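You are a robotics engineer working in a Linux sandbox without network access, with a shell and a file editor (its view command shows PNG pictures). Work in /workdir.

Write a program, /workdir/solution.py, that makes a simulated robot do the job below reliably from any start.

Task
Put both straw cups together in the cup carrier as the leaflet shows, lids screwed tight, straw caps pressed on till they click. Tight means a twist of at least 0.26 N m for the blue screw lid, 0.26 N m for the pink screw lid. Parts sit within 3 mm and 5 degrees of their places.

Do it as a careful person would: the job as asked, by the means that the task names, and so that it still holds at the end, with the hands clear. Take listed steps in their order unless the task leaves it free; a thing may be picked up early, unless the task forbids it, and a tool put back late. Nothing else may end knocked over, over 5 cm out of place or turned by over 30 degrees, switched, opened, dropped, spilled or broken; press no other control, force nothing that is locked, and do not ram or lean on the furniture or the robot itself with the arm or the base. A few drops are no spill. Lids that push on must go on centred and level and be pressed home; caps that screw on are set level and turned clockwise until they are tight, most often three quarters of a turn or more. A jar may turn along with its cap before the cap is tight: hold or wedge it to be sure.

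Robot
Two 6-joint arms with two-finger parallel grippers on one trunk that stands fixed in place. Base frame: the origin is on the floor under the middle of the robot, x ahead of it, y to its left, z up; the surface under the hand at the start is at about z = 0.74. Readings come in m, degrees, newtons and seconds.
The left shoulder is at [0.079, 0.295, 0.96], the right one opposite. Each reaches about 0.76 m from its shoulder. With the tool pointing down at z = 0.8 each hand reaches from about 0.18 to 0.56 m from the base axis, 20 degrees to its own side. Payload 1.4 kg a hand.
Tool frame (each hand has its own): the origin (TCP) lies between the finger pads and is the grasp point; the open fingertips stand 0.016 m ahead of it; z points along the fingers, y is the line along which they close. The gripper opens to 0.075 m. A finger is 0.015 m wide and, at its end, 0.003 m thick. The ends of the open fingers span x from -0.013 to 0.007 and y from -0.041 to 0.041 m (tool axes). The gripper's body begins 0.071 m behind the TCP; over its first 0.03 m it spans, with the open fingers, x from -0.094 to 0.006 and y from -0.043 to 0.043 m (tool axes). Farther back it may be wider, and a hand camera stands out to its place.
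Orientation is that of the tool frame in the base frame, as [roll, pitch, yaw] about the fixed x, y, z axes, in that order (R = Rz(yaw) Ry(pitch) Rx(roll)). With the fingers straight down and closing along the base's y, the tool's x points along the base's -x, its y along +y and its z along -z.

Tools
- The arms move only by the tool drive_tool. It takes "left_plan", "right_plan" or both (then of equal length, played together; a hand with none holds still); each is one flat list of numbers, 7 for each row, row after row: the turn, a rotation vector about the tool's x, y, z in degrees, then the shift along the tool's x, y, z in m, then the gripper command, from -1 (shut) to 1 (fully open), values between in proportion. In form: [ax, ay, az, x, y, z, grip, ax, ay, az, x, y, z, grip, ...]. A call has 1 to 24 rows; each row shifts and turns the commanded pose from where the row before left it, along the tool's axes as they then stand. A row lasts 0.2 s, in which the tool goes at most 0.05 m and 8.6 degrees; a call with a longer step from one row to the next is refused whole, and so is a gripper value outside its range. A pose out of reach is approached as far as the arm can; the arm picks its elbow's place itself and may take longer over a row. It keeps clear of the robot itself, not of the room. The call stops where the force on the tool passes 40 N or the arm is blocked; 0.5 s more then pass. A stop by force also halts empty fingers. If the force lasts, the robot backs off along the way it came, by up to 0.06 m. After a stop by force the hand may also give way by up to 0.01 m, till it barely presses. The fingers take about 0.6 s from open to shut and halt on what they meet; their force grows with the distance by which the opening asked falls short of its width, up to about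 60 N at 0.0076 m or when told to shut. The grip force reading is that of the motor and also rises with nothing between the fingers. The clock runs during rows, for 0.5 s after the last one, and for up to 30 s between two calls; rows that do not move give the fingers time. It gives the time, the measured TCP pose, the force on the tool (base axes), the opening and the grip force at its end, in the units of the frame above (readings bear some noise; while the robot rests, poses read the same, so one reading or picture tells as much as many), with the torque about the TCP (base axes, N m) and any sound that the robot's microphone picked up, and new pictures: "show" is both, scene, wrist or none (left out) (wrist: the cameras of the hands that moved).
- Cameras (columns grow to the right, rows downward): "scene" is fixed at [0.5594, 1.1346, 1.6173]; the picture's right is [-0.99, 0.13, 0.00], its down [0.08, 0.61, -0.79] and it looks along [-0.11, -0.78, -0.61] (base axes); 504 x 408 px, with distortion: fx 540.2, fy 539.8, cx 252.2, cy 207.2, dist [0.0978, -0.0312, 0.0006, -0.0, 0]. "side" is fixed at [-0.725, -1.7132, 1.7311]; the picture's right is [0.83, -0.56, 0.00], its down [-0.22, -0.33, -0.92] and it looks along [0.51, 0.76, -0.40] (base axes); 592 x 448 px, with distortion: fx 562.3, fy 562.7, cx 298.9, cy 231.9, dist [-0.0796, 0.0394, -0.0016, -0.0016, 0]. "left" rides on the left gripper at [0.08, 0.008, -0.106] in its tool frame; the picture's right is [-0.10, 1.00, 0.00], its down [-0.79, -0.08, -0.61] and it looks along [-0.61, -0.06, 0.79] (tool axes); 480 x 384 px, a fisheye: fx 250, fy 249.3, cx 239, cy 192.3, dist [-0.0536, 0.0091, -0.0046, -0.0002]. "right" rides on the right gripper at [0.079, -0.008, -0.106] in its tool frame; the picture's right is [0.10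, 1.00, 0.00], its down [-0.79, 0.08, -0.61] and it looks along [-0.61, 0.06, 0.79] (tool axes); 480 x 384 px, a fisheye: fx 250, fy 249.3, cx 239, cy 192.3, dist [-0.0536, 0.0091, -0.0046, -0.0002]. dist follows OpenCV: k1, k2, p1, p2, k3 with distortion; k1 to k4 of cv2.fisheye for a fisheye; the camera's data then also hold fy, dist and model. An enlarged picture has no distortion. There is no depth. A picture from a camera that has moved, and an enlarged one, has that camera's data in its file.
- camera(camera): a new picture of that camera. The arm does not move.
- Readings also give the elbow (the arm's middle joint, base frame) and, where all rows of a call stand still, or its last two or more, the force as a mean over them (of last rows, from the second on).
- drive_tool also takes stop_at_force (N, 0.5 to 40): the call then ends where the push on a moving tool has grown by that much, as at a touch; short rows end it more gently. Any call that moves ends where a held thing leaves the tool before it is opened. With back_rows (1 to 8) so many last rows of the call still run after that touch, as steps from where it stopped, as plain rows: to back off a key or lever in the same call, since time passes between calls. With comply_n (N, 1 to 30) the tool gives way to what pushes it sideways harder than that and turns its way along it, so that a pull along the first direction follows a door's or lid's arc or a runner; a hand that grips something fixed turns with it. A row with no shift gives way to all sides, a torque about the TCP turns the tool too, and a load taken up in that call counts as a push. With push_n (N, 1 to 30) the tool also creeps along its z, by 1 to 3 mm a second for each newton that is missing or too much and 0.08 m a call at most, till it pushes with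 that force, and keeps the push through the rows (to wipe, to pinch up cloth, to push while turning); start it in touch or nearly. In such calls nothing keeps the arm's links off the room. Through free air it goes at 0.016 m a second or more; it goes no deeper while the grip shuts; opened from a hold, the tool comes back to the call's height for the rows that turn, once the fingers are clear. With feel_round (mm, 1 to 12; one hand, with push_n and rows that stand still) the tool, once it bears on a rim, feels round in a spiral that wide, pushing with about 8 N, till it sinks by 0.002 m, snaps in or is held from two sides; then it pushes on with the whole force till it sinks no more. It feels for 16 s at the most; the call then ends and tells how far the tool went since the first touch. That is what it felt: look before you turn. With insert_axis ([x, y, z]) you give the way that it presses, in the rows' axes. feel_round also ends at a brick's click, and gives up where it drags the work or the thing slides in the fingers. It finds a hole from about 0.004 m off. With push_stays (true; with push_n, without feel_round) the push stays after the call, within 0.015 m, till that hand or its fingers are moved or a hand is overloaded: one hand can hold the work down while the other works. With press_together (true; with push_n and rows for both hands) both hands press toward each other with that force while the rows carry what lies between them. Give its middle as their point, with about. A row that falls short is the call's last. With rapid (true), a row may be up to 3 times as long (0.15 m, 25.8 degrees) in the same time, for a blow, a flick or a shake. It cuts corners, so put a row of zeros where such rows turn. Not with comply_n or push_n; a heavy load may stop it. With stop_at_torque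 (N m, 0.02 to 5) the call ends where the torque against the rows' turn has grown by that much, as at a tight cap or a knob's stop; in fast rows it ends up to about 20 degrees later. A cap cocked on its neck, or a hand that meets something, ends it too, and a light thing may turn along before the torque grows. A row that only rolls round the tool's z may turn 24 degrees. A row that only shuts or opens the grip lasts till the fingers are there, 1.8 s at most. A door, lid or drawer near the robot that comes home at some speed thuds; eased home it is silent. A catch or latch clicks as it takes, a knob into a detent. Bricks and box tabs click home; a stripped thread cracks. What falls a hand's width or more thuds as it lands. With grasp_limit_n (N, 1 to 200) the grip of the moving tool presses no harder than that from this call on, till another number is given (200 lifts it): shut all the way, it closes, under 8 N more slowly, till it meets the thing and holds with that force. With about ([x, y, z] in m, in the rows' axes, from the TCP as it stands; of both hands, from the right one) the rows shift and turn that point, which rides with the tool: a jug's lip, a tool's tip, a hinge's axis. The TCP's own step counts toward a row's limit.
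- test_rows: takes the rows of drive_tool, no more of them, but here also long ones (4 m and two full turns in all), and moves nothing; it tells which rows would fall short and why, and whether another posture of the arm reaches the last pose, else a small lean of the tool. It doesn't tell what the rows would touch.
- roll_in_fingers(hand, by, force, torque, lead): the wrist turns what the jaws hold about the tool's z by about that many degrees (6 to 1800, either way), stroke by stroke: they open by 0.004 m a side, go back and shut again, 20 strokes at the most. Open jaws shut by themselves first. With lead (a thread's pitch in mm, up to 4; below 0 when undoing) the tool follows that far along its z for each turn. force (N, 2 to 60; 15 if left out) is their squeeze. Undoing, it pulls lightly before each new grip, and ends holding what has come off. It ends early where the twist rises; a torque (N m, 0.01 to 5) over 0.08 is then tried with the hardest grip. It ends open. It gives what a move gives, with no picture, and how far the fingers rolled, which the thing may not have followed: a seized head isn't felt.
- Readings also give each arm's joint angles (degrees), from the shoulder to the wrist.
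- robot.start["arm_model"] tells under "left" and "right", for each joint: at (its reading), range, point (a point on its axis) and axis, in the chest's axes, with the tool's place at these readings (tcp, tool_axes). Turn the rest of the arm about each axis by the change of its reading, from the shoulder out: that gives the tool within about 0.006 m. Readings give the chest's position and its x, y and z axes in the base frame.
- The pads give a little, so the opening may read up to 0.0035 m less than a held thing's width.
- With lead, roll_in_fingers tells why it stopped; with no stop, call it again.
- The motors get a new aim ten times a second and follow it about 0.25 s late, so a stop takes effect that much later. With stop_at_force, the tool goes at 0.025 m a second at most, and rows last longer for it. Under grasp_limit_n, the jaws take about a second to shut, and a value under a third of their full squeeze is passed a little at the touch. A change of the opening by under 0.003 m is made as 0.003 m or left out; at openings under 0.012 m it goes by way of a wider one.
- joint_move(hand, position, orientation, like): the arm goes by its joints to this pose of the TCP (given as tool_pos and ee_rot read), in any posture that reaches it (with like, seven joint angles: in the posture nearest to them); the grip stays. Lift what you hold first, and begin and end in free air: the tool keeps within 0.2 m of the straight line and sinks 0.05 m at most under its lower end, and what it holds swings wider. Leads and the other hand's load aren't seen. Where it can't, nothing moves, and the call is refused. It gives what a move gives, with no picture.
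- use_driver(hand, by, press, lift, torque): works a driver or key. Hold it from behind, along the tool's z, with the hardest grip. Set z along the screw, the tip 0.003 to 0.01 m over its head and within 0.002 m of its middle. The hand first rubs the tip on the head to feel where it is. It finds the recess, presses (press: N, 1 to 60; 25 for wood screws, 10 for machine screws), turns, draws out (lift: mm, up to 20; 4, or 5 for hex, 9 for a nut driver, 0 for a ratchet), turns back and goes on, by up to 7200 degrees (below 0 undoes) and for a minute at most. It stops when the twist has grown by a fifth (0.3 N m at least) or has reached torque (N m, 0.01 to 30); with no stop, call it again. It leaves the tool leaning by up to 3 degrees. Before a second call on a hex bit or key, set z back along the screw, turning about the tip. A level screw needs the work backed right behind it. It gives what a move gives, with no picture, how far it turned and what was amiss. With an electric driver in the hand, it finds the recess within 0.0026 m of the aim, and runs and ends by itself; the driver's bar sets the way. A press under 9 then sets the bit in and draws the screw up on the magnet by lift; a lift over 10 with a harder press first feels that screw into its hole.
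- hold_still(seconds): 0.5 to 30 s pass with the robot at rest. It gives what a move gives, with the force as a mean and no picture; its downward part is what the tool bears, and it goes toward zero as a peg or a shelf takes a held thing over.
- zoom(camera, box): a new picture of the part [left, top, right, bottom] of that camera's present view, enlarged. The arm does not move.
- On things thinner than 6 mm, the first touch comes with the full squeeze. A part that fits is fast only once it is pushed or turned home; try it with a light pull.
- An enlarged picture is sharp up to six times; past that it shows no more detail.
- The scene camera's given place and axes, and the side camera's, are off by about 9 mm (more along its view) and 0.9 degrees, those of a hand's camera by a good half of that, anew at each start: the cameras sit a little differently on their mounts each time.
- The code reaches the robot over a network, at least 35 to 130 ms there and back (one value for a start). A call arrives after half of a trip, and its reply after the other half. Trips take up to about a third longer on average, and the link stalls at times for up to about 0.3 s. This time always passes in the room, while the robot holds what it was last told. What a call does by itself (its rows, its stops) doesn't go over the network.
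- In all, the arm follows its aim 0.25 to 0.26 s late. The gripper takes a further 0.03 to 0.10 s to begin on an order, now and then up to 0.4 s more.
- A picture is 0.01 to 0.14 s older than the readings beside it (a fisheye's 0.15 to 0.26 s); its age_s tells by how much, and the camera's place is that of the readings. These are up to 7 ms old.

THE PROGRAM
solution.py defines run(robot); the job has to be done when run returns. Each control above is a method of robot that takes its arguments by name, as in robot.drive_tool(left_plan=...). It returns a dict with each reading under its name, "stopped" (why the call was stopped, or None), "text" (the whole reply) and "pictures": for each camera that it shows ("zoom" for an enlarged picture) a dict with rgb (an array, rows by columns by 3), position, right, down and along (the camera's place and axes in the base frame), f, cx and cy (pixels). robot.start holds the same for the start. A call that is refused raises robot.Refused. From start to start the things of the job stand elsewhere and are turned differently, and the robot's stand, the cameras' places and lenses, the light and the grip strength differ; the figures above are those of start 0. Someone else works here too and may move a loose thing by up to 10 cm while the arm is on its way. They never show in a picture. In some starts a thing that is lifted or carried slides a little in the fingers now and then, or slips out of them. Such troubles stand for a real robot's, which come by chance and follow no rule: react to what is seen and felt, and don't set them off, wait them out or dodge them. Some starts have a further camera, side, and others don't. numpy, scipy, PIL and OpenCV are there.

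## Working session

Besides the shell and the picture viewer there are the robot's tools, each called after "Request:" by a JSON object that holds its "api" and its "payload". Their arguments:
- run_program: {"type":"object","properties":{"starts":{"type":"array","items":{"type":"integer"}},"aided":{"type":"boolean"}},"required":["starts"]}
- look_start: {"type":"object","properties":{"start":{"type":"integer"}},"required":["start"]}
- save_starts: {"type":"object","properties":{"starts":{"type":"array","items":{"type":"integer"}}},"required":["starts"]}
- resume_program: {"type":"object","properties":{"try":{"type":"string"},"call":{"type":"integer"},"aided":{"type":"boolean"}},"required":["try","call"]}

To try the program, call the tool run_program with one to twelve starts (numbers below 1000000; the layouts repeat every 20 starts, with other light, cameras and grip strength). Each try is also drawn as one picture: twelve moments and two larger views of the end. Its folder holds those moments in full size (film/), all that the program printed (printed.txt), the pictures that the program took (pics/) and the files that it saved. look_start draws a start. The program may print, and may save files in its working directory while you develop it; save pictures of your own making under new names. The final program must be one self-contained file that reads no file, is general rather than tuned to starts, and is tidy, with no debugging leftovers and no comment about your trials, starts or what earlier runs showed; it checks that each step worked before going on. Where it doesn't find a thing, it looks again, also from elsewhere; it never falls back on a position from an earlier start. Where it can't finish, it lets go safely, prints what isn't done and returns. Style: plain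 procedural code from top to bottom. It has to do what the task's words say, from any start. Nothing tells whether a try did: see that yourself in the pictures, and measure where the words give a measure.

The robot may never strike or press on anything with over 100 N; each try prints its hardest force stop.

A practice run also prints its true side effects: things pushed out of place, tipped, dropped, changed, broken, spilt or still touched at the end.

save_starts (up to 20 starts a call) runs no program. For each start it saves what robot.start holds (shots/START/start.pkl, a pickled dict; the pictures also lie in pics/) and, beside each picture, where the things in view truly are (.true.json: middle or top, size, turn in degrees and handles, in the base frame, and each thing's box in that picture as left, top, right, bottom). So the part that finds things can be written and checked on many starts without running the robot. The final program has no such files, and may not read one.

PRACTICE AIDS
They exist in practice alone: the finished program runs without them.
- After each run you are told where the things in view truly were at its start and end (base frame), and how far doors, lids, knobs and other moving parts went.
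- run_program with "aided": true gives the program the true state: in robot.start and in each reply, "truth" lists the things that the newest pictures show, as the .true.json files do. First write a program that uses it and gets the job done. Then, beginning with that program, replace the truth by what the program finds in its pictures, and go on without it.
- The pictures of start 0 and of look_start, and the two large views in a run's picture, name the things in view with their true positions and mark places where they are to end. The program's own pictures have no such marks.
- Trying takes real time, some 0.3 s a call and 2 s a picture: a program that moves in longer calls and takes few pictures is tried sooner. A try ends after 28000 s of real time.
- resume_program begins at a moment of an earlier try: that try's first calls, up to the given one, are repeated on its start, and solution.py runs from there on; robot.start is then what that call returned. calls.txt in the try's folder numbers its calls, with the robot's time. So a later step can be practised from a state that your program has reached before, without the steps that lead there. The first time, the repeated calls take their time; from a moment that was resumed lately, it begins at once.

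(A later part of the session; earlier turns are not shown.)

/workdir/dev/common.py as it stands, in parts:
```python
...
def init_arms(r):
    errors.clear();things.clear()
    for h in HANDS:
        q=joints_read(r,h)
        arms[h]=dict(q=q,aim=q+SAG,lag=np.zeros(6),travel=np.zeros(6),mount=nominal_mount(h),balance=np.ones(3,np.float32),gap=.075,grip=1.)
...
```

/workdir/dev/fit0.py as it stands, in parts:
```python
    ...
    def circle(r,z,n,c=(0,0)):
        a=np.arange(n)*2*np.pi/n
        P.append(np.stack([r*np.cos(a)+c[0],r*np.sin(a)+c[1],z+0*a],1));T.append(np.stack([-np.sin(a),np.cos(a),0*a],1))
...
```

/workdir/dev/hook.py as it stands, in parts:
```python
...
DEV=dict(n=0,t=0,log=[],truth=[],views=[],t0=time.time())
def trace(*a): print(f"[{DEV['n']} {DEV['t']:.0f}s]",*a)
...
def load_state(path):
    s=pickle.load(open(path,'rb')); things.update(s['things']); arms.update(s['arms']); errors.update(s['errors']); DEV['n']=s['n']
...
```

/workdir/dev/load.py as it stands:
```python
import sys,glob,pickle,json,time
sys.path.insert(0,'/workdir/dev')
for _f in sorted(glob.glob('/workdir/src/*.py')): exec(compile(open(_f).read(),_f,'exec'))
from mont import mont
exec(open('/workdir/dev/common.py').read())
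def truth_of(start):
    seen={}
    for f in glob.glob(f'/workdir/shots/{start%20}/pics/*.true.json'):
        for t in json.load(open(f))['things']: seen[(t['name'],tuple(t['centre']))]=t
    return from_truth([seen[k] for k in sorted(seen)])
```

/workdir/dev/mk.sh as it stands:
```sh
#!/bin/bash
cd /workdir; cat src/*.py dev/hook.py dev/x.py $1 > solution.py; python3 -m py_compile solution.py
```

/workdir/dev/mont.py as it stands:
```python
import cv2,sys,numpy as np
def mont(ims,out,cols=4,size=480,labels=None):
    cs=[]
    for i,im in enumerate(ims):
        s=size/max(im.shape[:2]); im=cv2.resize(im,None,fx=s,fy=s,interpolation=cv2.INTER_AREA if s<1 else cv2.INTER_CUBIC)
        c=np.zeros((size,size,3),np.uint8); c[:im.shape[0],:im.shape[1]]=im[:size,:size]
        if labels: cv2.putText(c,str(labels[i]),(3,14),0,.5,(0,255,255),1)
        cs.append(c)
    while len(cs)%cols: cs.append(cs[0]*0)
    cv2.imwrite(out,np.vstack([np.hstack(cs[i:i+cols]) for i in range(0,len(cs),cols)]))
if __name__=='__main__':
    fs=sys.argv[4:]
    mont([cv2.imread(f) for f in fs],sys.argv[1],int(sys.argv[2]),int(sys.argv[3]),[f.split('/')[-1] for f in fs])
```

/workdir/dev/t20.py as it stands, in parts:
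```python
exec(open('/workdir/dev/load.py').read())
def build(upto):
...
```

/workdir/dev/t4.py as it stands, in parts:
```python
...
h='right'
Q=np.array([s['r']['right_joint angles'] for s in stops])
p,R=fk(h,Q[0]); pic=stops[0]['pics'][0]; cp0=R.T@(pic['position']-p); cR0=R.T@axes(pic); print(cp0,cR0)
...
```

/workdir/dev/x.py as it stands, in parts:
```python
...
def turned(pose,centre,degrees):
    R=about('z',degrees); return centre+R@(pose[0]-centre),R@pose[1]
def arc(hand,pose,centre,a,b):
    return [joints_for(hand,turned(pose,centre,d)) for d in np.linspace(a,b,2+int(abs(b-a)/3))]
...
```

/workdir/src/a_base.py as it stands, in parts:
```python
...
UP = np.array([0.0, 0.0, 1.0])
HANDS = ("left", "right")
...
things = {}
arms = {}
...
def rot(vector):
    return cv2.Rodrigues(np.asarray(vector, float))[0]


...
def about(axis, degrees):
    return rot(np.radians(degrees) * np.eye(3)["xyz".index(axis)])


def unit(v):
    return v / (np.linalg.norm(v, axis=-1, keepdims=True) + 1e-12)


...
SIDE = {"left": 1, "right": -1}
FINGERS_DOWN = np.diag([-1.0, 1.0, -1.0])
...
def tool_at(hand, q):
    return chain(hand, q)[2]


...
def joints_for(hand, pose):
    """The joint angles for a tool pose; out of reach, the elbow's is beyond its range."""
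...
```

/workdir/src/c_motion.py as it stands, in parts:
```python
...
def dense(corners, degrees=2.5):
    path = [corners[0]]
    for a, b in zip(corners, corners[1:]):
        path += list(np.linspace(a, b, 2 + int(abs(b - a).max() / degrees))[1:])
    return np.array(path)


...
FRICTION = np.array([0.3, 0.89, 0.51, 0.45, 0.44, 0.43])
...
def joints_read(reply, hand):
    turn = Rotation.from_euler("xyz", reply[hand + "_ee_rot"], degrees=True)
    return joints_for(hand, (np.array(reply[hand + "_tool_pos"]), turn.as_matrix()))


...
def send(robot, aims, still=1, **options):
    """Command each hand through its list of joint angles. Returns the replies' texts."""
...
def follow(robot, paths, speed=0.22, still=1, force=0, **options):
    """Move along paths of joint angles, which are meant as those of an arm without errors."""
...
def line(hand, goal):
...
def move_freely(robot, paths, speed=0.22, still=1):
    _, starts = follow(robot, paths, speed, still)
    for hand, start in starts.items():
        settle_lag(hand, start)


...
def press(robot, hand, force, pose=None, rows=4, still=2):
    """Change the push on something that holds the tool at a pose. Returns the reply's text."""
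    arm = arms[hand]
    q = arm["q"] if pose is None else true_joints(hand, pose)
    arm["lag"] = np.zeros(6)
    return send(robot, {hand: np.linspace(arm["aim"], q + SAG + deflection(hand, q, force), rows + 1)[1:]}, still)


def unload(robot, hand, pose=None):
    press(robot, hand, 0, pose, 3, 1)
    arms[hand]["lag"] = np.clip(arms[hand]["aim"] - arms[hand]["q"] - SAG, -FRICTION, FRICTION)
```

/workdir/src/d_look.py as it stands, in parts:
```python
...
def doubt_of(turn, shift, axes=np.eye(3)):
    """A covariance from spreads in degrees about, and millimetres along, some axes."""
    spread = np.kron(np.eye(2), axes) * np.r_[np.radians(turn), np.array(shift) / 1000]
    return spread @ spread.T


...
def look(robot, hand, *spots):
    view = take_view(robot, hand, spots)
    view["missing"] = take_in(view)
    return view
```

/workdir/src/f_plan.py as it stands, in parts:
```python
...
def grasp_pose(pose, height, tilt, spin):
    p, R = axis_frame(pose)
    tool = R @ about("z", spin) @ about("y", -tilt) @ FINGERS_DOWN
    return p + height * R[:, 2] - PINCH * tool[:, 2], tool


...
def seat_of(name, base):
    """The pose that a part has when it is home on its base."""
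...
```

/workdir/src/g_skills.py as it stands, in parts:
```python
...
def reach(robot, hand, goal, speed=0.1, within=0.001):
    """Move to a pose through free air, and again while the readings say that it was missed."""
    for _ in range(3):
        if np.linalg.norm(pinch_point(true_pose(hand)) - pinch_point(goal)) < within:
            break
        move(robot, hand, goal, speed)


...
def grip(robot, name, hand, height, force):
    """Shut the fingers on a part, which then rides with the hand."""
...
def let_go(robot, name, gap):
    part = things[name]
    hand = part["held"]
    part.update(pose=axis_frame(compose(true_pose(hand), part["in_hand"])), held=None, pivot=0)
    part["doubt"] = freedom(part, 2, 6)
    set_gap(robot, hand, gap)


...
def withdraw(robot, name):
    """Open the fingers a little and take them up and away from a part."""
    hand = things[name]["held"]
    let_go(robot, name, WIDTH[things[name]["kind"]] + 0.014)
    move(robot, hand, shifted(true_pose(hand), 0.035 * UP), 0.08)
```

```bash
cd /workdir; cat > dev/e10.py <<'EOF'
@guarded
def run(robot):
    load_state('/workdir/runs/010_start5/state_180.pkl'); hand='right'; name='pink lid'; base='pink cup'
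    T=('pink screw','pink cup','pink bumper','carrier')
    let_go(robot,name,.075); things[name].update(pose=seat_of(name,base),on=base,doubt=doubt_of([0,0,0],[2,2,2]))
    seat=seat_of(name,base); spin=60
    move_freely(robot,{hand:arc(hand,grasp_pose(seat,.012,10,125),seat[0],0,spin-125)})
    reach(robot,hand,grasp_pose(seat,.012,10,spin)); look(robot,hand); seat=things[name]['pose']
    pose=grasp_pose(seat,.012,10,spin); reach(robot,hand,pose); grip(robot,name,hand,.012,60); foot=things[base]['pose'][0]
    def show(tag):
        robot.camera(camera=hand); g={n:t for n in T for t in DEV['truth'] if n in t['name']}
        rel=(g['pink screw']['yaw']-g['pink cup']['yaw']+180)%360-180
        trace(tag,'F',arms[hand]['force'],'T',arms[hand]['torque'],'rel',rel,'cup',g['pink cup']['yaw'],g['pink cup']['tilt'],'bumper',g['pink bumper']['yaw'],g['pink bumper']['tilt'],g['pink bumper']['centre'],g['carrier']['centre'],g['carrier']['yaw'])
    def path(a,b,axis,lean):
        L=rot(np.radians(lean)*axis); out=[]
        for d in np.linspace(a,b,2+int(abs(b-a)/3)):
            p,R=turned(pose,seat[0],d); out.append(joints_for(hand,(foot+L@(p-foot),L@R)))
        return out
    ax=unit(pose[1][:,0]*[1,1,0]); ay=np.cross(UP,ax)
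    press(robot,hand,34,pose); show('pressed')
    follow(robot,{hand:path(0,30,ax,0)},force=34,still=2); show('loosen 30')
    follow(robot,{hand:path(30,15,ax,0)},force=34,still=2); show('free cw')
    follow(robot,{hand:path(15,0,ax,0)},force=34,still=2); show('free cw')
    d=0
    for tag,axis,lean in (('0',ax,0),('x1.5',ax,1.5),('x3',ax,3),('x-3',ax,-3),('y3',ay,3),('y-3',ay,-3),('x4.5',ax,4.5)):
        for i in range(3):
            step=14 if i==0 else 8
            follow(robot,{hand:path(d,d-step,axis,lean)},force=34,still=2); d-=step; show(f'lean {tag} {d}')
        follow(robot,{hand:path(d,d+10,axis,lean)},force=34,still=2); show('undo 10'); 
        follow(robot,{hand:path(d+10,d+20,axis,lean)},force=34,still=2); d+=20; show('undo 20')
    unload(robot,hand,turned(pose,seat[0],d)); withdraw(robot,name); show('end')
EOF
dev/mk.sh dev/e10.py
```

```text
(no output)
```

Request:
{"api": "resume_program", "payload": {"try": "010_start5", "call": 180, "aided": true}}

```text
start 5: the program ran to its end; ended at 309 s after 91 calls; force stops 0; side effects: none; picture: runs/013_start5/film.png
truly, at the start (base frame, m): cup carrier middle [0.452, -0.14, 0.748], turned -90.0 degrees; blue bumper middle [0.394, 0.027, 0.756], turned 171.0 degrees; blue cup middle [0.245, -0.013, 0.787], turned -27.0 degrees; fruit basket middle [0.591, 0.222, 0.779], turned -90.0 degrees; blue straw middle [0.555, -0.178, 0.81], turned 13.0 degrees; pink bumper middle [0.392, -0.474, 0.756], turned 13.0 degrees; pink cup middle [0.494, -0.336, 0.787], turned -178.0 degrees; fruit basket middle [0.351, -0.365, 0.779], turned -154.0 degrees; pink straw middle [0.569, -0.237, 0.81], turned 13.0 degrees; blue screw lid middle [0.434, 0.191, 0.755], turned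 141.0 degrees; blue straw cap middle [0.594, -0.058, 0.749], turned 21.0 degrees; pink screw lid middle [0.32, -0.282, 0.755], turned -159.0 degrees; pink straw cap middle [0.717, -0.339, 0.749], turned 11.0 degrees; straw stand middle [0.562, -0.208, 0.76], turned -77.0 degrees
truly, at the end (base frame, m): cup carrier middle [0.449, -0.14, 0.748], turned -90.0 degrees; blue bumper middle [0.394, 0.027, 0.756], turned 171.0 degrees; blue cup middle [0.245, -0.013, 0.787], turned -27.0 degrees; fruit basket middle [0.591, 0.222, 0.779], turned -90.0 degrees; blue straw middle [0.555, -0.178, 0.81], turned 13.0 degrees; pink bumper middle [0.451, -0.192, 0.761], turned 33.0 degrees; pink cup middle [0.451, -0.192, 0.796], turned 104.0 degrees; pink straw middle [0.569, -0.237, 0.81], turned 13.0 degrees; blue screw lid middle [0.434, 0.191, 0.755], turned 141.0 degrees; blue straw cap middle [0.594, -0.058, 0.749], turned 21.0 degrees; pink screw lid middle [0.451, -0.192, 0.846], turned -34.0 degrees; pink straw cap middle [0.717, -0.339, 0.749], turned 11.0 degrees; straw stand middle [0.562, -0.208, 0.76], turned -77.0 degrees; leaflet middle [0.749, -0.025, 0.873], turned -95.0 degrees
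-138.0 cup 132.0 1 bumper 41.0 0 [0.453, -0.191, 0.761] [0.451, -0.14, 0.748] -90.0
[239 279s] lean y3 -54 F [ 3.   1.3 29.6] T [-0.07  0.3   0.3 ] rel -137.0 cup 122.0 3 bumper 35.0 2 [0.453, -0.194, 0.762] [0.451, -0.14, 0.748] -90.0
[241 280s] lean y3 -62 F [ 1.   0.  29.3] T [-0.21  0.21  0.34] rel -138.0 cup 115.0 1 bumper 30.0 0 [0.455, -0.194, 0.761] [0.451, -0.14, 0.748] -90.0
[243 282s] lean y3 -70 F [-0.1  0.3 28.3] T [-0.18  0.14  0.36] rel -138.0 cup 108.0 1 bumper 27.0 0 [0.455, -0.194, 0.761] [0.451, -0.14, 0.748] -90.0
[245 284s] undo 10 F [ 3.7  1.7 28.9] T [-0.25  0.14 -0.17] rel -138.0 cup 114.0 2 bumper 31.0 0 [0.454, -0.193, 0.761] [0.451, -0.14, 0.748] -90.0
[247 286s] undo 20 F [ 4.2  1.6 26.9] T [-0.31  0.1  -0.34] rel -137.0 cup 122.0 2 bumper 37.0 1 [0.453, -0.191, 0.761] [0.451, -0.14, 0.748] -90.0
[249 288s] lean y-3 -64 F [-2.1 -4.6 29.3] T [ 0.54 -0.38  0.6 ] rel -138.0 cup 114.0 3 bumper 34.0 1 [0.453, -0.191, 0.762] [0.451, -0.14, 0.748] -90.0
[251 290s] lean y-3 -72 F [-0.9 -2.4 30.2] T [ 0.55 -0.4   0.43] rel -138.0 cup 106.0 4 bumper 32.0 2 [0.453, -0.191, 0.762] [0.451, -0.14, 0.748] -90.0
[253 292s] lean y-3 -80 F [-2.  -2.7 29.6] T [ 0.5  -0.37  0.44] rel -138.0 cup 98.0 4 bumper 29.0 2 [0.453, -0.191, 0.762] [0.451, -0.14, 0.748] -90.0
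[255 293s] undo 10 F [-0.6 -1.6 24. ] T [ 0.28 -0.31 -0.13] rel -138.0 cup 104.0 3 bumper 32.0 1 [0.454, -0.192, 0.761] [0.451, -0.14, 0.748] -90.0
[257 295s] undo 20 F [ 1.4 -1.8 26.3] T [ 0.37 -0.28 -0.4 ] rel -138.0 cup 112.0 3 bumper 37.0 1 [0.455, -0.193, 0.761] [0.451, -0.14, 0.748] -90.0
[259 297s] lean x4.5 -74 F [ 1.5 -2.7 30.3] T [0.32 0.12 0.43] rel -138.0 cup 103.0 4 bumper 33.0 2 [0.454, -0.193, 0.762] [0.451, -0.14, 0.748] -90.0
[261 299s] lean x4.5 -82 F [ 0.1 -2.1 29.7] T [0.35 0.04 0.35] rel -138.0 cup 95.0 4 bumper 29.0 1 [0.453, -0.194, 0.762] [0.451, -0.14, 0.748] -90.0
[263 301s] lean x4.5 -90 F [ 0.2 -2.  27.4] T [0.31 0.01 0.49] rel -138.0 cup 88.0 3 bumper 25.0 1 [0.452, -0.194, 0.761] [0.451, -0.14, 0.748] -90.0
[265 303s] undo 10 F [ 4.7 -0.3 27.9] T [ 0.22  0.15 -0.13] rel -139.0 cup 94.0 3 bumper 28.0 1 [0.453, -0.193, 0.761] [0.451, -0.14, 0.748] -90.0
[267 304s] undo 20 F [ 4.5 -0.5 26. ] T [ 0.25  0.13 -0.32] rel -138.0 cup 102.0 3 bumper 34.0 0 [0.455, -0.191, 0.761] [0.451, -0.14, 0.748] -90.0
[271 309s] end F [-0.7  0.1 -1.5] T [ 0.02 -0.05 -0.05] rel -138.0 cup 104.0 0 bumper 33.0 0 [0.451, -0.192, 0.761] [0.449, -0.14, 0.748] -90.0
[271 309s] real 806
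```

```bash
cd /workdir; cut -c1-200 runs/013*/printed.txt | grep -v "  look" | head -24
```

```text
[191 233s] pressed F [ 3.1  0.8 28.3] T [0.04 0.08 0.02] rel -121.0 cup 157.0 0 bumper 42.0 0 [0.453, -0.193, 0.761] [0.452, -0.14, 0.748] -90.0
[193 235s] loosen 30 F [-0.8 -0.9 28.5] T [ 0.   -0.12 -0.11] rel -94.0 cup 159.0 0 bumper 43.0 0 [0.453, -0.193, 0.761] [0.452, -0.14, 0.748] -90.0
[195 237s] free cw F [ 3.5  1.1 26.5] T [0.06 0.   0.12] rel -108.0 cup 159.0 0 bumper 43.0 0 [0.453, -0.193, 0.761] [0.452, -0.14, 0.748] -90.0
[197 239s] free cw F [ 0.6  0.  26.9] T [ 0.11 -0.08  0.05] rel -122.0 cup 158.0 0 bumper 43.0 0 [0.453, -0.193, 0.761] [0.452, -0.14, 0.748] -90.0
[199 241s] lean 0 -14 F [-1.2 -1.5 29.4] T [ 0.31 -0.05  0.18] rel -134.0 cup 157.0 0 bumper 42.0 0 [0.453, -0.193, 0.761] [0.452, -0.14, 0.748] -90.0
[201 243s] lean 0 -22 F [-1.4 -1.3 28.1] T [ 0.34 -0.08  0.41] rel -136.0 cup 152.0 0 bumper 40.0 0 [0.453, -0.193, 0.761] [0.452, -0.14, 0.748] -90.0
[203 245s] lean 0 -30 F [-1.8 -1.7 27.7] T [ 0.33 -0.03  0.4 ] rel -136.0 cup 145.0 0 bumper 38.0 0 [0.453, -0.193, 0.761] [0.452, -0.14, 0.748] -90.0
[205 247s] undo 10 F [ 4.1  1.2 26.6] T [-0.24  0.02 -0.29] rel -137.0 cup 150.0 0 bumper 40.0 0 [0.453, -0.193, 0.761] [0.452, -0.14, 0.748] -90.0
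[207 248s] undo 20 F [ 3.1  1.  27.6] T [ 0.    0.13 -0.14] rel -128.0 cup 153.0 0 bumper 42.0 0 [0.453, -0.192, 0.761] [0.452, -0.14, 0.748] -90.0
[209 251s] lean x1.5 -24 F [ 0.9 -1.9 29.1] T [0.36 0.36 0.34] rel -135.0 cup 148.0 1 bumper 39.0 0 [0.453, -0.193, 0.761] [0.452, -0.14, 0.748] -90.0
[211 252s] lean x1.5 -32 F [ 0.4 -2.9 30.7] T [0.36 0.36 0.49] rel -137.0 cup 143.0 1 bumper 37.0 1 [0.453, -0.193, 0.761] [0.452, -0.14, 0.748] -90.0
[213 254s] lean x1.5 -40 F [ 0.5 -1.8 29. ] T [0.38 0.23 0.53] rel -137.0 cup 136.0 1 bumper 35.0 0 [0.453, -0.193, 0.761] [0.452, -0.14, 0.748] -90.0
[215 256s] undo 10 F [ 2.1 -0.7 26.7] T [ 0.06  0.18 -0.07] rel -138.0 cup 142.0 1 bumper 37.0 0 [0.453, -0.192, 0.761] [0.452, -0.14, 0.748] -90.0
[217 258s] undo 20 F [ 5.3 -0.2 26.7] T [ 0.14  0.34 -0.31] rel -137.0 cup 150.0 1 bumper 42.0 1 [0.453, -0.19, 0.761] [0.452, -0.14, 0.748] -90.0
[219 260s] lean x3 -34 F [ 1.6 -1.9 30.3] T [0.39 0.37 0.33] rel -137.0 cup 140.0 2 bumper 36.0 1 [0.453, -0.193, 0.761] [0.452, -0.14, 0.748] -90.0
[221 262s] lean x3 -42 F [ 1.7 -2.6 29.3] T [0.36 0.27 0.54] rel -137.0 cup 134.0 3 bumper 34.0 1 [0.453, -0.193, 0.761] [0.452, -0.14, 0.748] -90.0
[223 264s] lean x3 -50 F [ 1.5 -1.5 29.5] T [0.38 0.17 0.5 ] rel -138.0 cup 126.0 3 bumper 31.0 1 [0.453, -0.193, 0.761] [0.452, -0.14, 0.748] -90.0
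[225 266s] undo 10 F [ 4.1 -0.2 27.9] T [ 0.26  0.26 -0.15] rel -138.0 cup 132.0 3 bumper 35.0 1 [0.454, -0.192, 0.761] [0.452, -0.14, 0.748] -90.0
[227 267s] undo 20 F [ 5.4 -0.7 28.1] T [ 0.19  0.28 -0.42] rel -138.0 cup 140.0 3 bumper 40.0 1 [0.455, -0.191, 0.761] [0.452, -0.14, 0.748] -90.0
[229 269s] lean x-3 -44 F [-2.8  0.6 29.8] T [ 0.08 -0.49  0.34] rel -137.0 cup 132.0 1 bumper 38.0 1 [0.455, -0.191, 0.761] [0.452, -0.14, 0.748] -90.0
[231 271s] lean x-3 -52 F [-3.1  0.1 28.8] T [ 0.   -0.58  0.36] rel -138.0 cup 125.0 1 bumper 36.0 0 [0.455, -0.191, 0.761] [0.452, -0.14, 0.748] -90.0
[233 273s] lean x-3 -60 F [-0.9  1.  29.6] T [-0.01 -0.4   0.37] rel -138.0 cup 117.0 0 bumper 34.0 0 [0.455, -0.191, 0.761] [0.452, -0.14, 0.748] -90.0
[235 275s] undo 10 F [ 0.9  1.6 28.3] T [-0.34 -0.15 -0.13] rel -138.0 cup 124.0 1 bumper 38.0 0 [0.453, -0.191, 0.761] [0.452, -0.14, 0.748] -90.0
[237 277s] undo 20 F [ 3.3  2.  27.7] T [-0.39 -0.18 -0.4 ] rel -138.0 cup 132.0 1 bumper 41.0 0 [0.453, -0.191, 0.761] [0.451, -0.14, 0.748] -90.0
```

```bash
cd /workdir
cat > dev/e11.py <<'EOF'
@guarded
def run(robot):
    init_arms(robot.start); rng=np.random.default_rng(int(1e4*robot.start['left_tool_pos'][0]))
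    goal={h:np.array([-15*SIDE[h],25,85,45,10*SIDE[h],-15.]) for h in HANDS}
    goal={h:joints_for(h,(np.array([.42,.2*SIDE[h],.99]),about('z',-15*SIDE[h])@about('y',-25)@FINGERS_DOWN)) for h in HANDS}
    move_freely(robot,{h:dense([arms[h]['q'],goal[h]]) for h in HANDS})
    rec={h:[] for h in HANDS}; sign={h:np.sign(arms[h]['lag']+1e-9) for h in HANDS}
    for i in range(70):
        aims={};d={};q0={}
        for h in HANDS:
            flip=rng.random(6)<.25; act=(rng.random(6)<.7)|flip
            sign[h]=np.where(flip,-sign[h],sign[h])
            d[h]=sign[h]*act*(rng.uniform(.05,.5,6)+flip*2*FRICTION*rng.uniform(.8,1.05,6)); q0[h]=arms[h]['q']
            aims[h]=[arms[h]['aim']+d[h]]
        send(robot,aims,0 if i%2 else 1)
        for h in HANDS: rec[h].append((d[h],arms[h]['q']-q0[h],arms[h]['aim']-arms[h]['q']))
    pickle.dump(rec,open('rec.pkl','wb'))
EOF
dev/mk.sh dev/e11.py
```

```text
(no output)
```

Request:
{"api": "run_program", "payload": {"starts": [3,4], "aided": true}}

```text
start 3: the program ran to its end; ended at 63 s after 71 calls; force stops 0; side effects: none; picture: runs/014_start3/film.png
truly, at the start (base frame, m): cup carrier middle [0.537, 0.113, 0.748], turned 81.0 degrees; blue bumper middle [0.281, -0.122, 0.756], turned 36.0 degrees; blue cup middle [0.7, 0.179, 0.787], turned -87.0 degrees; fruit basket middle [0.423, 0.032, 0.779], turned 52.0 degrees; blue straw middle [0.56, -0.051, 0.81], turned 3.0 degrees; pink bumper middle [0.422, -0.105, 0.756], turned -164.0 degrees; pink cup middle [0.374, -0.506, 0.787], turned 40.0 degrees; fruit basket middle [0.587, -0.459, 0.779], turned 176.0 degrees; pink straw middle [0.562, -0.111, 0.81], turned 3.0 degrees; blue screw lid middle [0.323, -0.001, 0.755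], turned -92.0 degrees; blue straw cap middle [0.574, 0.355, 0.749], turned -110.0 degrees; pink screw lid middle [0.359, -0.232, 0.755], turned 168.0 degrees; pink straw cap middle [0.547, -0.28, 0.749], turned 133.0 degrees; straw stand middle [0.561, -0.081, 0.76], turned -87.0 degrees
truly, at the end (base frame, m): cup carrier middle [0.537, 0.113, 0.748], turned 81.0 degrees; blue bumper middle [0.281, -0.122, 0.756], turned 36.0 degrees; blue cup middle [0.7, 0.179, 0.787], turned -87.0 degrees; fruit basket middle [0.423, 0.032, 0.779], turned 52.0 degrees; blue straw middle [0.56, -0.051, 0.81], turned 3.0 degrees; pink bumper middle [0.422, -0.105, 0.756], turned -164.0 degrees; pink cup middle [0.374, -0.506, 0.787], turned 40.0 degrees; fruit basket middle [0.587, -0.459, 0.779], turned 176.0 degrees; pink straw middle [0.562, -0.111, 0.81], turned 3.0 degrees; blue screw lid middle [0.323, -0.001, 0.755], turned -92.0 degrees; blue straw cap middle [0.574, 0.355, 0.749], turned -110.0 degrees; pink screw lid middle [0.359, -0.232, 0.755], turned 168.0 degrees; pink straw cap middle [0.547, -0.28, 0.749], turned 133.0 degrees; straw stand middle [0.561, -0.081, 0.76], turned -87.0 degrees; leaflet middle [0.761, -0.138, 0.873], turned -91.0 degrees
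[71 63s] real 152

start 4: the program ran to its end; ended at 63 s after 71 calls; force stops 0; side effects: none; picture: runs/014_start4/film.png
truly, at the start (base frame, m): cup carrier middle [0.31, -0.115, 0.748], turned -76.0 degrees; blue bumper middle [0.557, 0.044, 0.756], turned -40.0 degrees; blue cup middle [0.495, 0.16, 0.787], turned 47.0 degrees; fruit basket middle [0.357, 0.058, 0.779], turned 23.0 degrees; blue straw middle [0.461, -0.091, 0.81], turned -24.0 degrees; pink bumper middle [0.489, -0.531, 0.756], turned -108.0 degrees; pink cup middle [0.496, -0.353, 0.787], turned -47.0 degrees; fruit basket middle [0.565, -0.202, 0.779], turned -106.0 degrees; pink straw middle [0.437, -0.146, 0.81], turned -24.0 degrees; blue screw lid middle [0.481, 0.332, 0.755], turned -152.0 degrees; blue straw cap middle [0.333, 0.125, 0.749], turned 173.0 degrees; pink screw lid middle [0.341, -0.284, 0.755], turned 74.0 degrees; pink straw cap middle [0.457, -0.275, 0.749], turned -161.0 degrees; straw stand middle [0.449, -0.119, 0.76], turned -114.0 degrees
truly, at the end (base frame, m): cup carrier middle [0.31, -0.115, 0.748], turned -76.0 degrees; blue bumper middle [0.557, 0.044, 0.756], turned -40.0 degrees; blue cup middle [0.495, 0.16, 0.787], turned 47.0 degrees; fruit basket middle [0.357, 0.058, 0.779], turned 23.0 degrees; blue straw middle [0.461, -0.091, 0.81], turned -24.0 degrees; pink bumper middle [0.489, -0.531, 0.756], turned -108.0 degrees; pink cup middle [0.496, -0.353, 0.787], turned -47.0 degrees; fruit basket middle [0.565, -0.202, 0.779], turned -106.0 degrees; pink straw middle [0.437, -0.146, 0.81], turned -24.0 degrees; blue screw lid middle [0.481, 0.332, 0.755], turned -152.0 degrees; blue straw cap middle [0.333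, 0.125, 0.749], turned 173.0 degrees; pink screw lid middle [0.341, -0.284, 0.755], turned 74.0 degrees; pink straw cap middle [0.457, -0.275, 0.749], turned -161.0 degrees; straw stand middle [0.449, -0.119, 0.76], turned -114.0 degrees; leaflet middle [0.759, -0.142, 0.873], turned -96.0 degrees; alarm clock middle [0.777, 0.411, 0.816], turned -102.0 degrees
[71 63s] real 154
```

```bash
cd /workdir; cat > dev/t21.py <<'EOF'
import pickle,glob,numpy as np,cv2
np.set_printoptions(precision=2,suppress=True,linewidth=170)
im=np.full((4*220,6*220,3),255,np.uint8)
k=0
for f in sorted(glob.glob('/workdir/runs/014*/rec.pkl')):
    rec=pickle.load(open(f,'rb'))
    for h in rec:
        d,dq,lag=(np.array(x) for x in zip(*rec[h]))
        for j in range(6):
            x=np.cumsum(dq[:,j]); x-=x.mean()
            # plot lag against motion since the last reversal
            s=0;run=0
            for i in range(len(d)):
                if d[i,j]*s<0: run=0
                if d[i,j]: s=np.sign(d[i,j])
                run+=dq[i,j]*s
                cv2.circle(im,(int(j*220+20+min(run,1.6)*120),int(k*220+110-lag[i,j]*70)),2,(0,0,255) if s>0 else (255,0,0),-1 if d[i,j] else 1)
            cv2.line(im,(j*220+20,k*220),(j*220+20,k*220+220),(0,0,0)); cv2.line(im,(j*220,k*220+110),(j*220+220,k*220+110),(200,200,200))
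        k+=1
cv2.imwrite('/workdir/v/z.png',im)
EOF
python3 dev/t21.py
```

```text
(no output)
```

View /workdir/v/z.png

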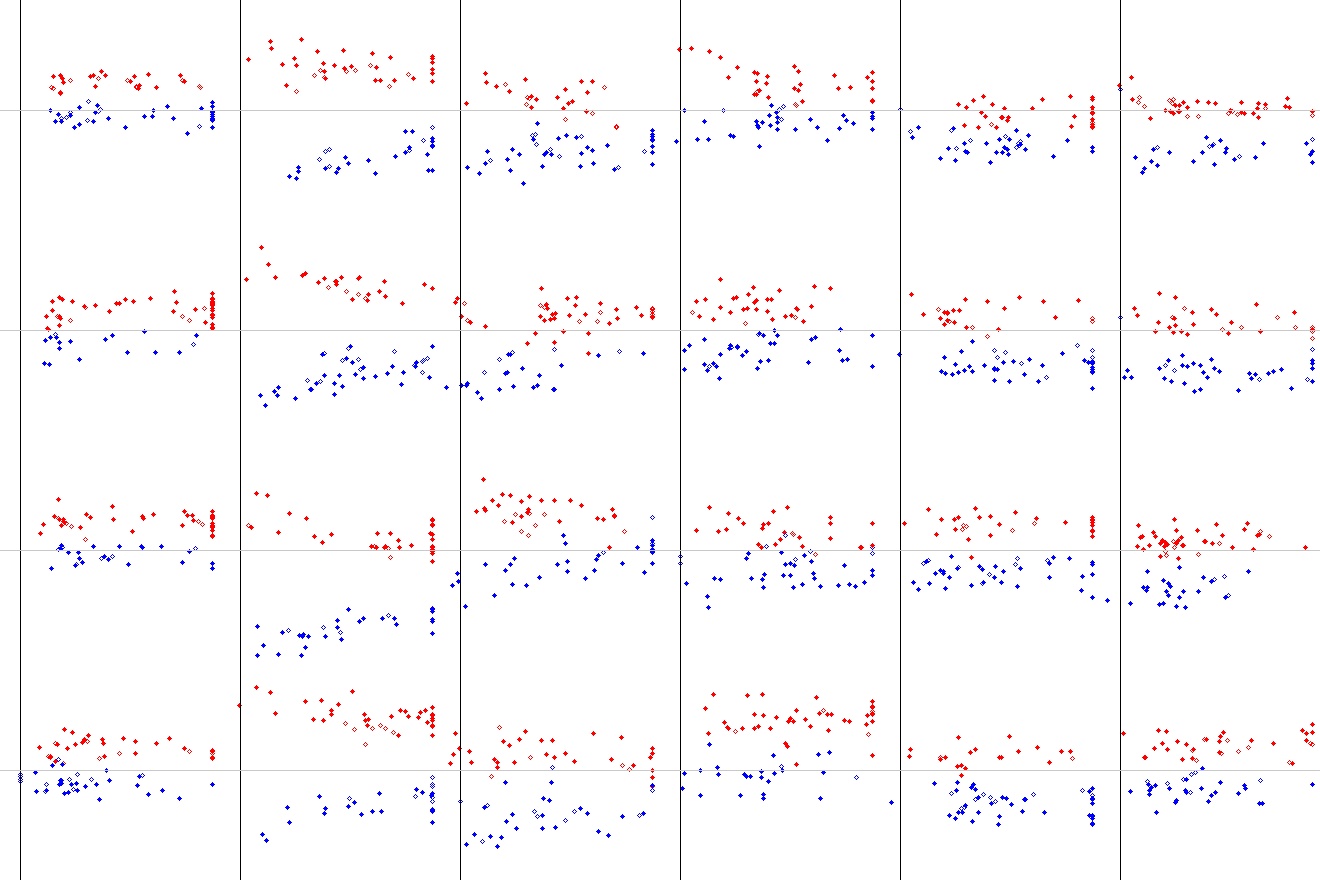

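```bash
cd /workdir; cat > dev/t22.py <<'EOF'
import pickle,glob,numpy as np
np.set_printoptions(precision=2,suppress=True,linewidth=170)
D=[]
for f in sorted(glob.glob('/workdir/runs/014*/rec.pkl')):
    rec=pickle.load(open(f,'rb'))
    for h in rec:
        d,dq,lag=(np.array(x) for x in zip(*rec[h])); s=np.zeros(6); lastflip=np.zeros(6,bool)
        for i in range(len(d)):
            flip=d[i]*s<0; s=np.where(d[i]!=0,np.sign(d[i]),s)
            if i>3: D.append((d[i],dq[i],flip,s.copy(),np.full(6,i%2),lastflip))
            lastflip=flip
d,dq,flip,s,odd,lf=(np.array(x) for x in zip(*D))
none=~flip.any(1)
for j in range(6):
    out=f'J{j+1}'
    for tag,m in (('idle',d[:,j]==0),('idle,noflips',(d[:,j]==0)&none),('same',(d[:,j]!=0)&~flip[:,j]),('same,noflips',(d[:,j]!=0)&none),('same after flip',(d[:,j]!=0)&~flip[:,j]&lf[:,j]),('flip',flip[:,j])):
        e=((dq-d)*s)[m,j]; out+=f' | {tag} {e.mean():.2f}±{e.std():.2f}'
    print(out)
for j in range(6):
    m=(d[:,j]!=0)&~flip[:,j]; print(j,'slope',np.polyfit(abs(d[m,j]),(dq*s)[m,j],1),'flip',np.polyfit(abs(d[flip[:,j],j]),(dq*s)[flip[:,j],j],1))
    A=np.c_[d,np.ones(len(d))]; m=~flip[:,j]; c=np.linalg.lstsq(A[m],dq[m,j],rcond=None)[0]; print('   coupling',c,(dq[m,j]-A[m]@c).std())
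for i in np.where(none)[0][:14]: print(d[i],dq[i],odd[i,0])
EOF
python3 dev/t22.py
```

```text
J1 | idle 0.05±0.07 | idle,noflips 0.07±0.07 | same -0.02±0.13 | same,noflips -0.05±0.12 | same after flip -0.05±0.13 | flip -0.48±0.08
J2 | idle 0.13±0.14 | idle,noflips 0.09±0.10 | same 0.03±0.21 | same,noflips 0.02±0.17 | same after flip 0.21±0.23 | flip -1.45±0.25
J3 | idle 0.11±0.15 | idle,noflips 0.03±0.09 | same -0.00±0.22 | same,noflips -0.01±0.19 | same after flip 0.10±0.22 | flip -0.91±0.25
J4 | idle 0.08±0.12 | idle,noflips 0.07±0.06 | same -0.01±0.20 | same,noflips -0.01±0.15 | same after flip 0.04±0.21 | flip -0.68±0.24
J5 | idle 0.09±0.13 | idle,noflips 0.07±0.12 | same -0.05±0.18 | same,noflips -0.05±0.18 | same after flip -0.06±0.20 | flip -0.62±0.17
J6 | idle 0.06±0.10 | idle,noflips 0.06±0.08 | same -0.04±0.16 | same,noflips -0.08±0.17 | same after flip -0.08±0.12 | flip -0.69±0.15
0 slope [0.84 0.02] flip [ 0.82 -0.33]
   coupling [ 0.89 -0.    0.04 -0.02  0.01 -0.    0.01] 0.11503693403663832
1 slope [0.95 0.05] flip [ 0.67 -0.81]
   coupling [ 0.08  1.07 -0.03 -0.   -0.06  0.01 -0.01] 0.1997473039902894
2 slope [0.68 0.08] flip [ 0.82 -0.7 ]
   coupling [ 0.01  0.02  0.93  0.03  0.01 -0.01 -0.02] 0.2036247773285967
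3 slope [0.62 0.09] flip [ 0.87 -0.54]
   coupling [-0.01 -0.03 -0.01  0.89 -0.01  0.01 -0.02] 0.18456018219226553
4 slope [0.68 0.05] flip [ 0.68 -0.27]
   coupling [ 0.04  0.01 -0.02  0.01  0.81 -0.   -0.  ] 0.1692040963973122
5 slope [0.69 0.05] flip [ 0.93 -0.61]
   coupling [ 0.   -0.    0.02 -0.02  0.01  0.83  0.  ] 0.14215254377155706
[-0.   -0.    0.42 -0.1  -0.   -0.18] [-0.04 -0.04  0.2  -0.06  0.02  0.04] 1
[ 0.34  0.16 -0.33 -0.36 -0.06 -0.  ] [ 0.36  0.36 -0.26 -0.4   0.07 -0.05] 0
[ 0.   -0.39 -0.42 -0.3   0.35  0.06] [-0.03 -0.48 -0.51 -0.01  0.66  0.11] 0
[ 0.   -0.19  0.38 -0.09 -0.31  0.08] [ 0.15 -0.07  0.52 -0.25 -0.58  0.04] 1
[-0.35 -0.39 -0.29  0.38  0.26  0.12] [-0.18 -0.31 -0.66  0.37 -0.05  0.06] 0
[ 0.   -0.4  -0.32  0.08  0.   -0.46] [-0.01 -0.55 -0.35  0.09  0.33 -0.52] 1
[-0.   -0.   -0.5  -0.45  0.14  0.  ] [ 0.04 -0.18 -0.27 -0.55 -0.06  0.05] 1
[-0.31 -0.   -0.15  0.11 -0.45  0.38] [-0.26 -0.25 -0.06  0.01 -0.31  0.48] 1
[-0.08  0.35 -0.   -0.14  0.19  0.18] [ 0.02  0.19 -0.04  0.05  0.08  0.16] 1
[-0.    0.06 -0.07 -0.    0.    0.14] [-0.02  0.19 -0.01 -0.09  0.01  0.02] 0
[-0.08 -0.    0.31  0.38  0.   -0.  ] [ 0.01 -0.22  0.16  0.36 -0.01 -0.01] 1
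[ 0.    0.31  0.29  0.   -0.21  0.23] [ 0.06  0.28  0.18  0.14 -0.34  0.12] 1
[-0.   -0.    0.11 -0.   -0.12  0.21] [-0.08  0.02  0.36 -0.18  0.08  0.16] 1
[-0.1   0.28  0.07  0.31 -0.05 -0.25] [ 0.14  0.19  0.1   0.03 -0.28 -0.4 ] 1
```

```bash
cd /workdir; cat > dev/t23.py <<'EOF'
exec(open('/workdir/dev/load.py').read())
for f in sorted(glob.glob('/workdir/runs/014*/log.pkl')):
    log=pickle.load(open(f,'rb')); rec=pickle.load(open(f.replace('log','rec'),'rb'))
    for h in HANDS:
        Q=np.array([joints_read(r,h) for n,name,r,a in log]); J=np.array([r[h+'_joint angles'] for n,name,r,a in log])[:,[0,1,3,4,5,6]]
        sg=np.array([np.sign(np.corrcoef(Q[:,j],J[:,j])[0,1]) for j in range(6)])
        print(h,'diff mean',(Q-J*sg).mean(0),'std',(Q-J*sg).std(0),sg)
        d,dq,lag=(np.array(x) for x in zip(*rec[h])); A=np.cumsum(d,0)
        P=np.array([tool_at(h,q)[0] for q in Q[1:]]); 
        if h=='left':
            for i in range(8,26): print(i,'cmd',d[i],'lag',lag[i],'jl',(A[i]-(J*sg)[i+1]+(J*sg)[0]),log[i+1][2]['time_s'])
    break
print(log[5][2]['text'])
EOF
python3 dev/t23.py
```

```text
left diff mean [ -0.    -0.     0.    -0.01 -90.    -0.  ] std [0.04 0.05 0.06 0.05 0.04 0.04] [-1.  1.  1.  1.  1.  1.]
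8 cmd [-0.74 -0.21 -1.14 -0.   -0.   -0.  ] lag [-0.01 -0.86 -0.6  -0.01 -0.43 -0.66] jl [ 0.25 -1.49 -0.18  0.58 -0.42 -1.15] 10.2
9 cmd [ 0.97  1.86 -0.18 -0.5  -0.42 -0.38] lag [ 0.33  0.65 -0.57 -0.18 -0.36 -0.48] jl [ 0.62  0.08 -0.16  0.48 -0.34 -0.93] 10.9
10 cmd [ 0.34  0.16 -0.33 -0.36 -0.06 -0.  ] lag [ 0.31  0.45 -0.63 -0.14 -0.49 -0.43] jl [ 0.55 -0.16 -0.09  0.33 -0.4  -0.93] 12.1
11 cmd [ 0.    0.   -0.16  1.   -0.   -0.19] lag [ 0.33  0.47 -0.81  0.86 -0.5  -0.63] jl [ 0.55 -0.16 -0.25  1.32 -0.5  -1.11] 12.9
12 cmd [ 0.    0.27 -0.    0.22  1.13 -0.29] lag [ 0.33  0.64 -0.66  0.83 -0.09 -0.75] jl [ 0.65  0.   -0.25  1.34 -0.08 -1.21] 13.9
13 cmd [-1.11  0.   -0.38  0.09 -1.08 -0.37] lag [-0.17  0.55 -0.77  0.52 -0.6  -0.6 ] jl [ 0.05 -0.1  -0.33  1.03 -0.56 -1.08] 14.6
14 cmd [-0.42  0.11 -0.16 -0.93 -0.29  1.24] lag [-0.1   0.42 -0.35 -0.44 -0.56  0.11] jl [ 0.23 -0.18  0.01  0.2  -0.55 -0.44] 15.6
15 cmd [ 0.85  0.17 -0.38  1.36 -0.    0.21] lag [ 0.39  0.43 -0.43  0.18 -0.47  0.11] jl [ 0.67 -0.11 -0.07  0.76 -0.45 -0.33] 16.4
16 cmd [ 0.48 -2.13 -0.    0.   -0.    0.  ] lag [ 0.55 -0.89 -0.52  0.27 -0.45 -0.05] jl [ 0.85 -1.44 -0.07  0.86 -0.45 -0.53] 17.3
17 cmd [ 0.09 -0.1  -0.17 -1.14  1.31  0.14] lag [ 0.4  -0.73 -0.6  -0.23  0.08 -0.05] jl [ 0.65 -1.24 -0.24  0.31  0.06 -0.59] 18.1
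18 cmd [ 0.   -0.39 -0.42 -0.3   0.35  0.06] lag [ 0.43 -0.63 -0.52 -0.52 -0.23 -0.1 ] jl [ 0.75 -1.23 -0.17  0.11 -0.19 -0.53] 19.1
19 cmd [ 0.11 -0.   -0.46 -0.49  0.15 -0.99] lag [ 0.48 -0.51 -0.78 -0.43 -0.1  -0.79] jl [ 0.76 -1.03 -0.43  0.12 -0.14 -1.33] 20.0
20 cmd [ 0.39 -0.06  1.46 -0.31 -0.93  1.18] lag [ 0.49 -0.4   0.27 -0.29 -0.69 -0.05] jl [ 0.75 -0.99  0.63  0.31 -0.67 -0.55] 20.9
21 cmd [ 0.   -0.19  0.38 -0.09 -0.31  0.08] lag [ 0.34 -0.52  0.12 -0.12 -0.43 -0.02] jl [ 0.55 -1.08  0.51  0.43 -0.38 -0.47] 21.7
22 cmd [ 0.   -0.13  0.    0.97 -0.07  0.  ] lag [ 0.33 -0.44 -0.05  0.22 -0.53 -0.09] jl [ 0.55 -1.11  0.41  0.8  -0.45 -0.57] 22.6
23 cmd [-0.72  1.97  0.    0.19  1.13  0.  ] lag [-0.07  1.01 -0.24  0.4   0.04 -0.03] jl [ 0.24  0.36  0.21  0.88 -0.02 -0.47] 23.4
24 cmd [-0.32  0.    0.    0.   -1.23  0.3 ] lag [-0.21  0.56 -0.24  0.07 -0.48  0.12] jl [ 0.12 -0.04  0.21  0.58 -0.45 -0.37] 24.4
25 cmd [-0.41  0.39 -1.34  0.    1.27  0.21] lag [-0.    0.81 -1.05  0.08 -0.11 -0.04] jl [ 0.21  0.15 -0.63  0.58 -0.09 -0.47] 25.1
right diff mean [-0.    0.   -0.01  0.01 90.    0.  ] std [0.04 0.04 0.06 0.05 0.05 0.04] [ 1.  1.  1.  1. -1. -1.]
time_s: 6.8
left_tool_pos: [0.4234, 0.1935, 0.9958]
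left_ee_rot: [-178.7, 26.9, 164.7]
left_ft_force: [5.0, -0.2, 1.8]
left_torque: [0.0, 0.1, 0.01]
left_finger_gap: 0.075
left_finger_force: 0.2
left_joint angles: [15.8, 8.1, 0.0, 93.6, 51.4, 88.9, 0.5]
left_elbow: [0.1149, 0.284, 1.2208]
right_tool_pos: [0.4243, -0.1975, 0.9991]
right_ee_rot: [-178.8, 27.0, -164.0]
right_ft_force: [4.8, 1.4, 2.2]
right_torque: [0.05, 0.04, -0.04]
right_finger_gap: 0.075
right_finger_force: 0.1
right_joint angles: [16.3, 8.0, 0.0, 93.1, 51.9, 91.3, 0.2]
right_elbow: [0.114, -0.2839, 1.221]
left joints allow a turn about the tool's z of: [120.0, -120.0]
right joints allow a turn about the tool's z of: [120.0, -120.0]
chest position: [-0.0, -0.0, 0.96]
chest axes: [[1.0, 0.0, 0.0], [0.0, 1.0, 0.0], [0.0, 0.0, 1.0]]
```

```bash
cd /workdir; cat > dev/t24.py <<'EOF'
exec(open('/workdir/dev/load.py').read())
log=pickle.load(open('/workdir/runs/012_start5/log.pkl','rb'))
prev=None
for n,name,r,a in log[15:75]:
    if 'right_tool_pos' not in r: print(n,name,list(r)); continue
    p=np.array(r['right_tool_pos'])*1000
    if name!='drive_tool': print(n,name,r['time_s'],p-prev)
    prev=p
EOF
python3 dev/t24.py | head -30
```

```text
196 camera ['stopped', 'text', 'taken']
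198 camera ['stopped', 'text', 'taken']
199 zoom ['stopped', 'text', '2.62 times; it has an f, cx and cy of its own']
201 camera ['stopped', 'text', 'taken']
206 camera ['stopped', 'text', 'taken']
207 zoom ['stopped', 'text', '3.81 times; it has an f, cx and cy of its own']
211 camera ['stopped', 'text', 'taken']
212 zoom ['stopped', 'text', '3.96 times; it has an f, cx and cy of its own']
216 camera ['stopped', 'text', 'taken']
217 zoom ['stopped', 'text', '3.91 times; it has an f, cx and cy of its own']
221 camera ['stopped', 'text', 'taken']
222 zoom ['stopped', 'text', '3.98 times; it has an f, cx and cy of its own']
226 camera ['stopped', 'text', 'taken']
227 zoom ['stopped', 'text', '3.86 times; it has an f, cx and cy of its own']
233 camera ['stopped', 'text', 'taken']
234 zoom ['stopped', 'text', '3.73 times; it has an f, cx and cy of its own']
237 camera ['stopped', 'text', 'taken']
238 zoom ['stopped', 'text', '3.67 times; it has an f, cx and cy of its own']
242 camera ['stopped', 'text', 'taken']
243 zoom ['stopped', 'text', '3.87 times; it has an f, cx and cy of its own']
246 camera ['stopped', 'text', 'taken']
247 zoom ['stopped', 'text', '3.87 times; it has an f, cx and cy of its own']
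248 camera ['stopped', 'text', 'taken']
249 zoom ['stopped', 'text', '3.87 times; it has an f, cx and cy of its own']
250 camera ['stopped', 'text', 'taken']
251 zoom ['stopped', 'text', '3.87 times; it has an f, cx and cy of its own']
254 camera ['stopped', 'text', 'taken']
```

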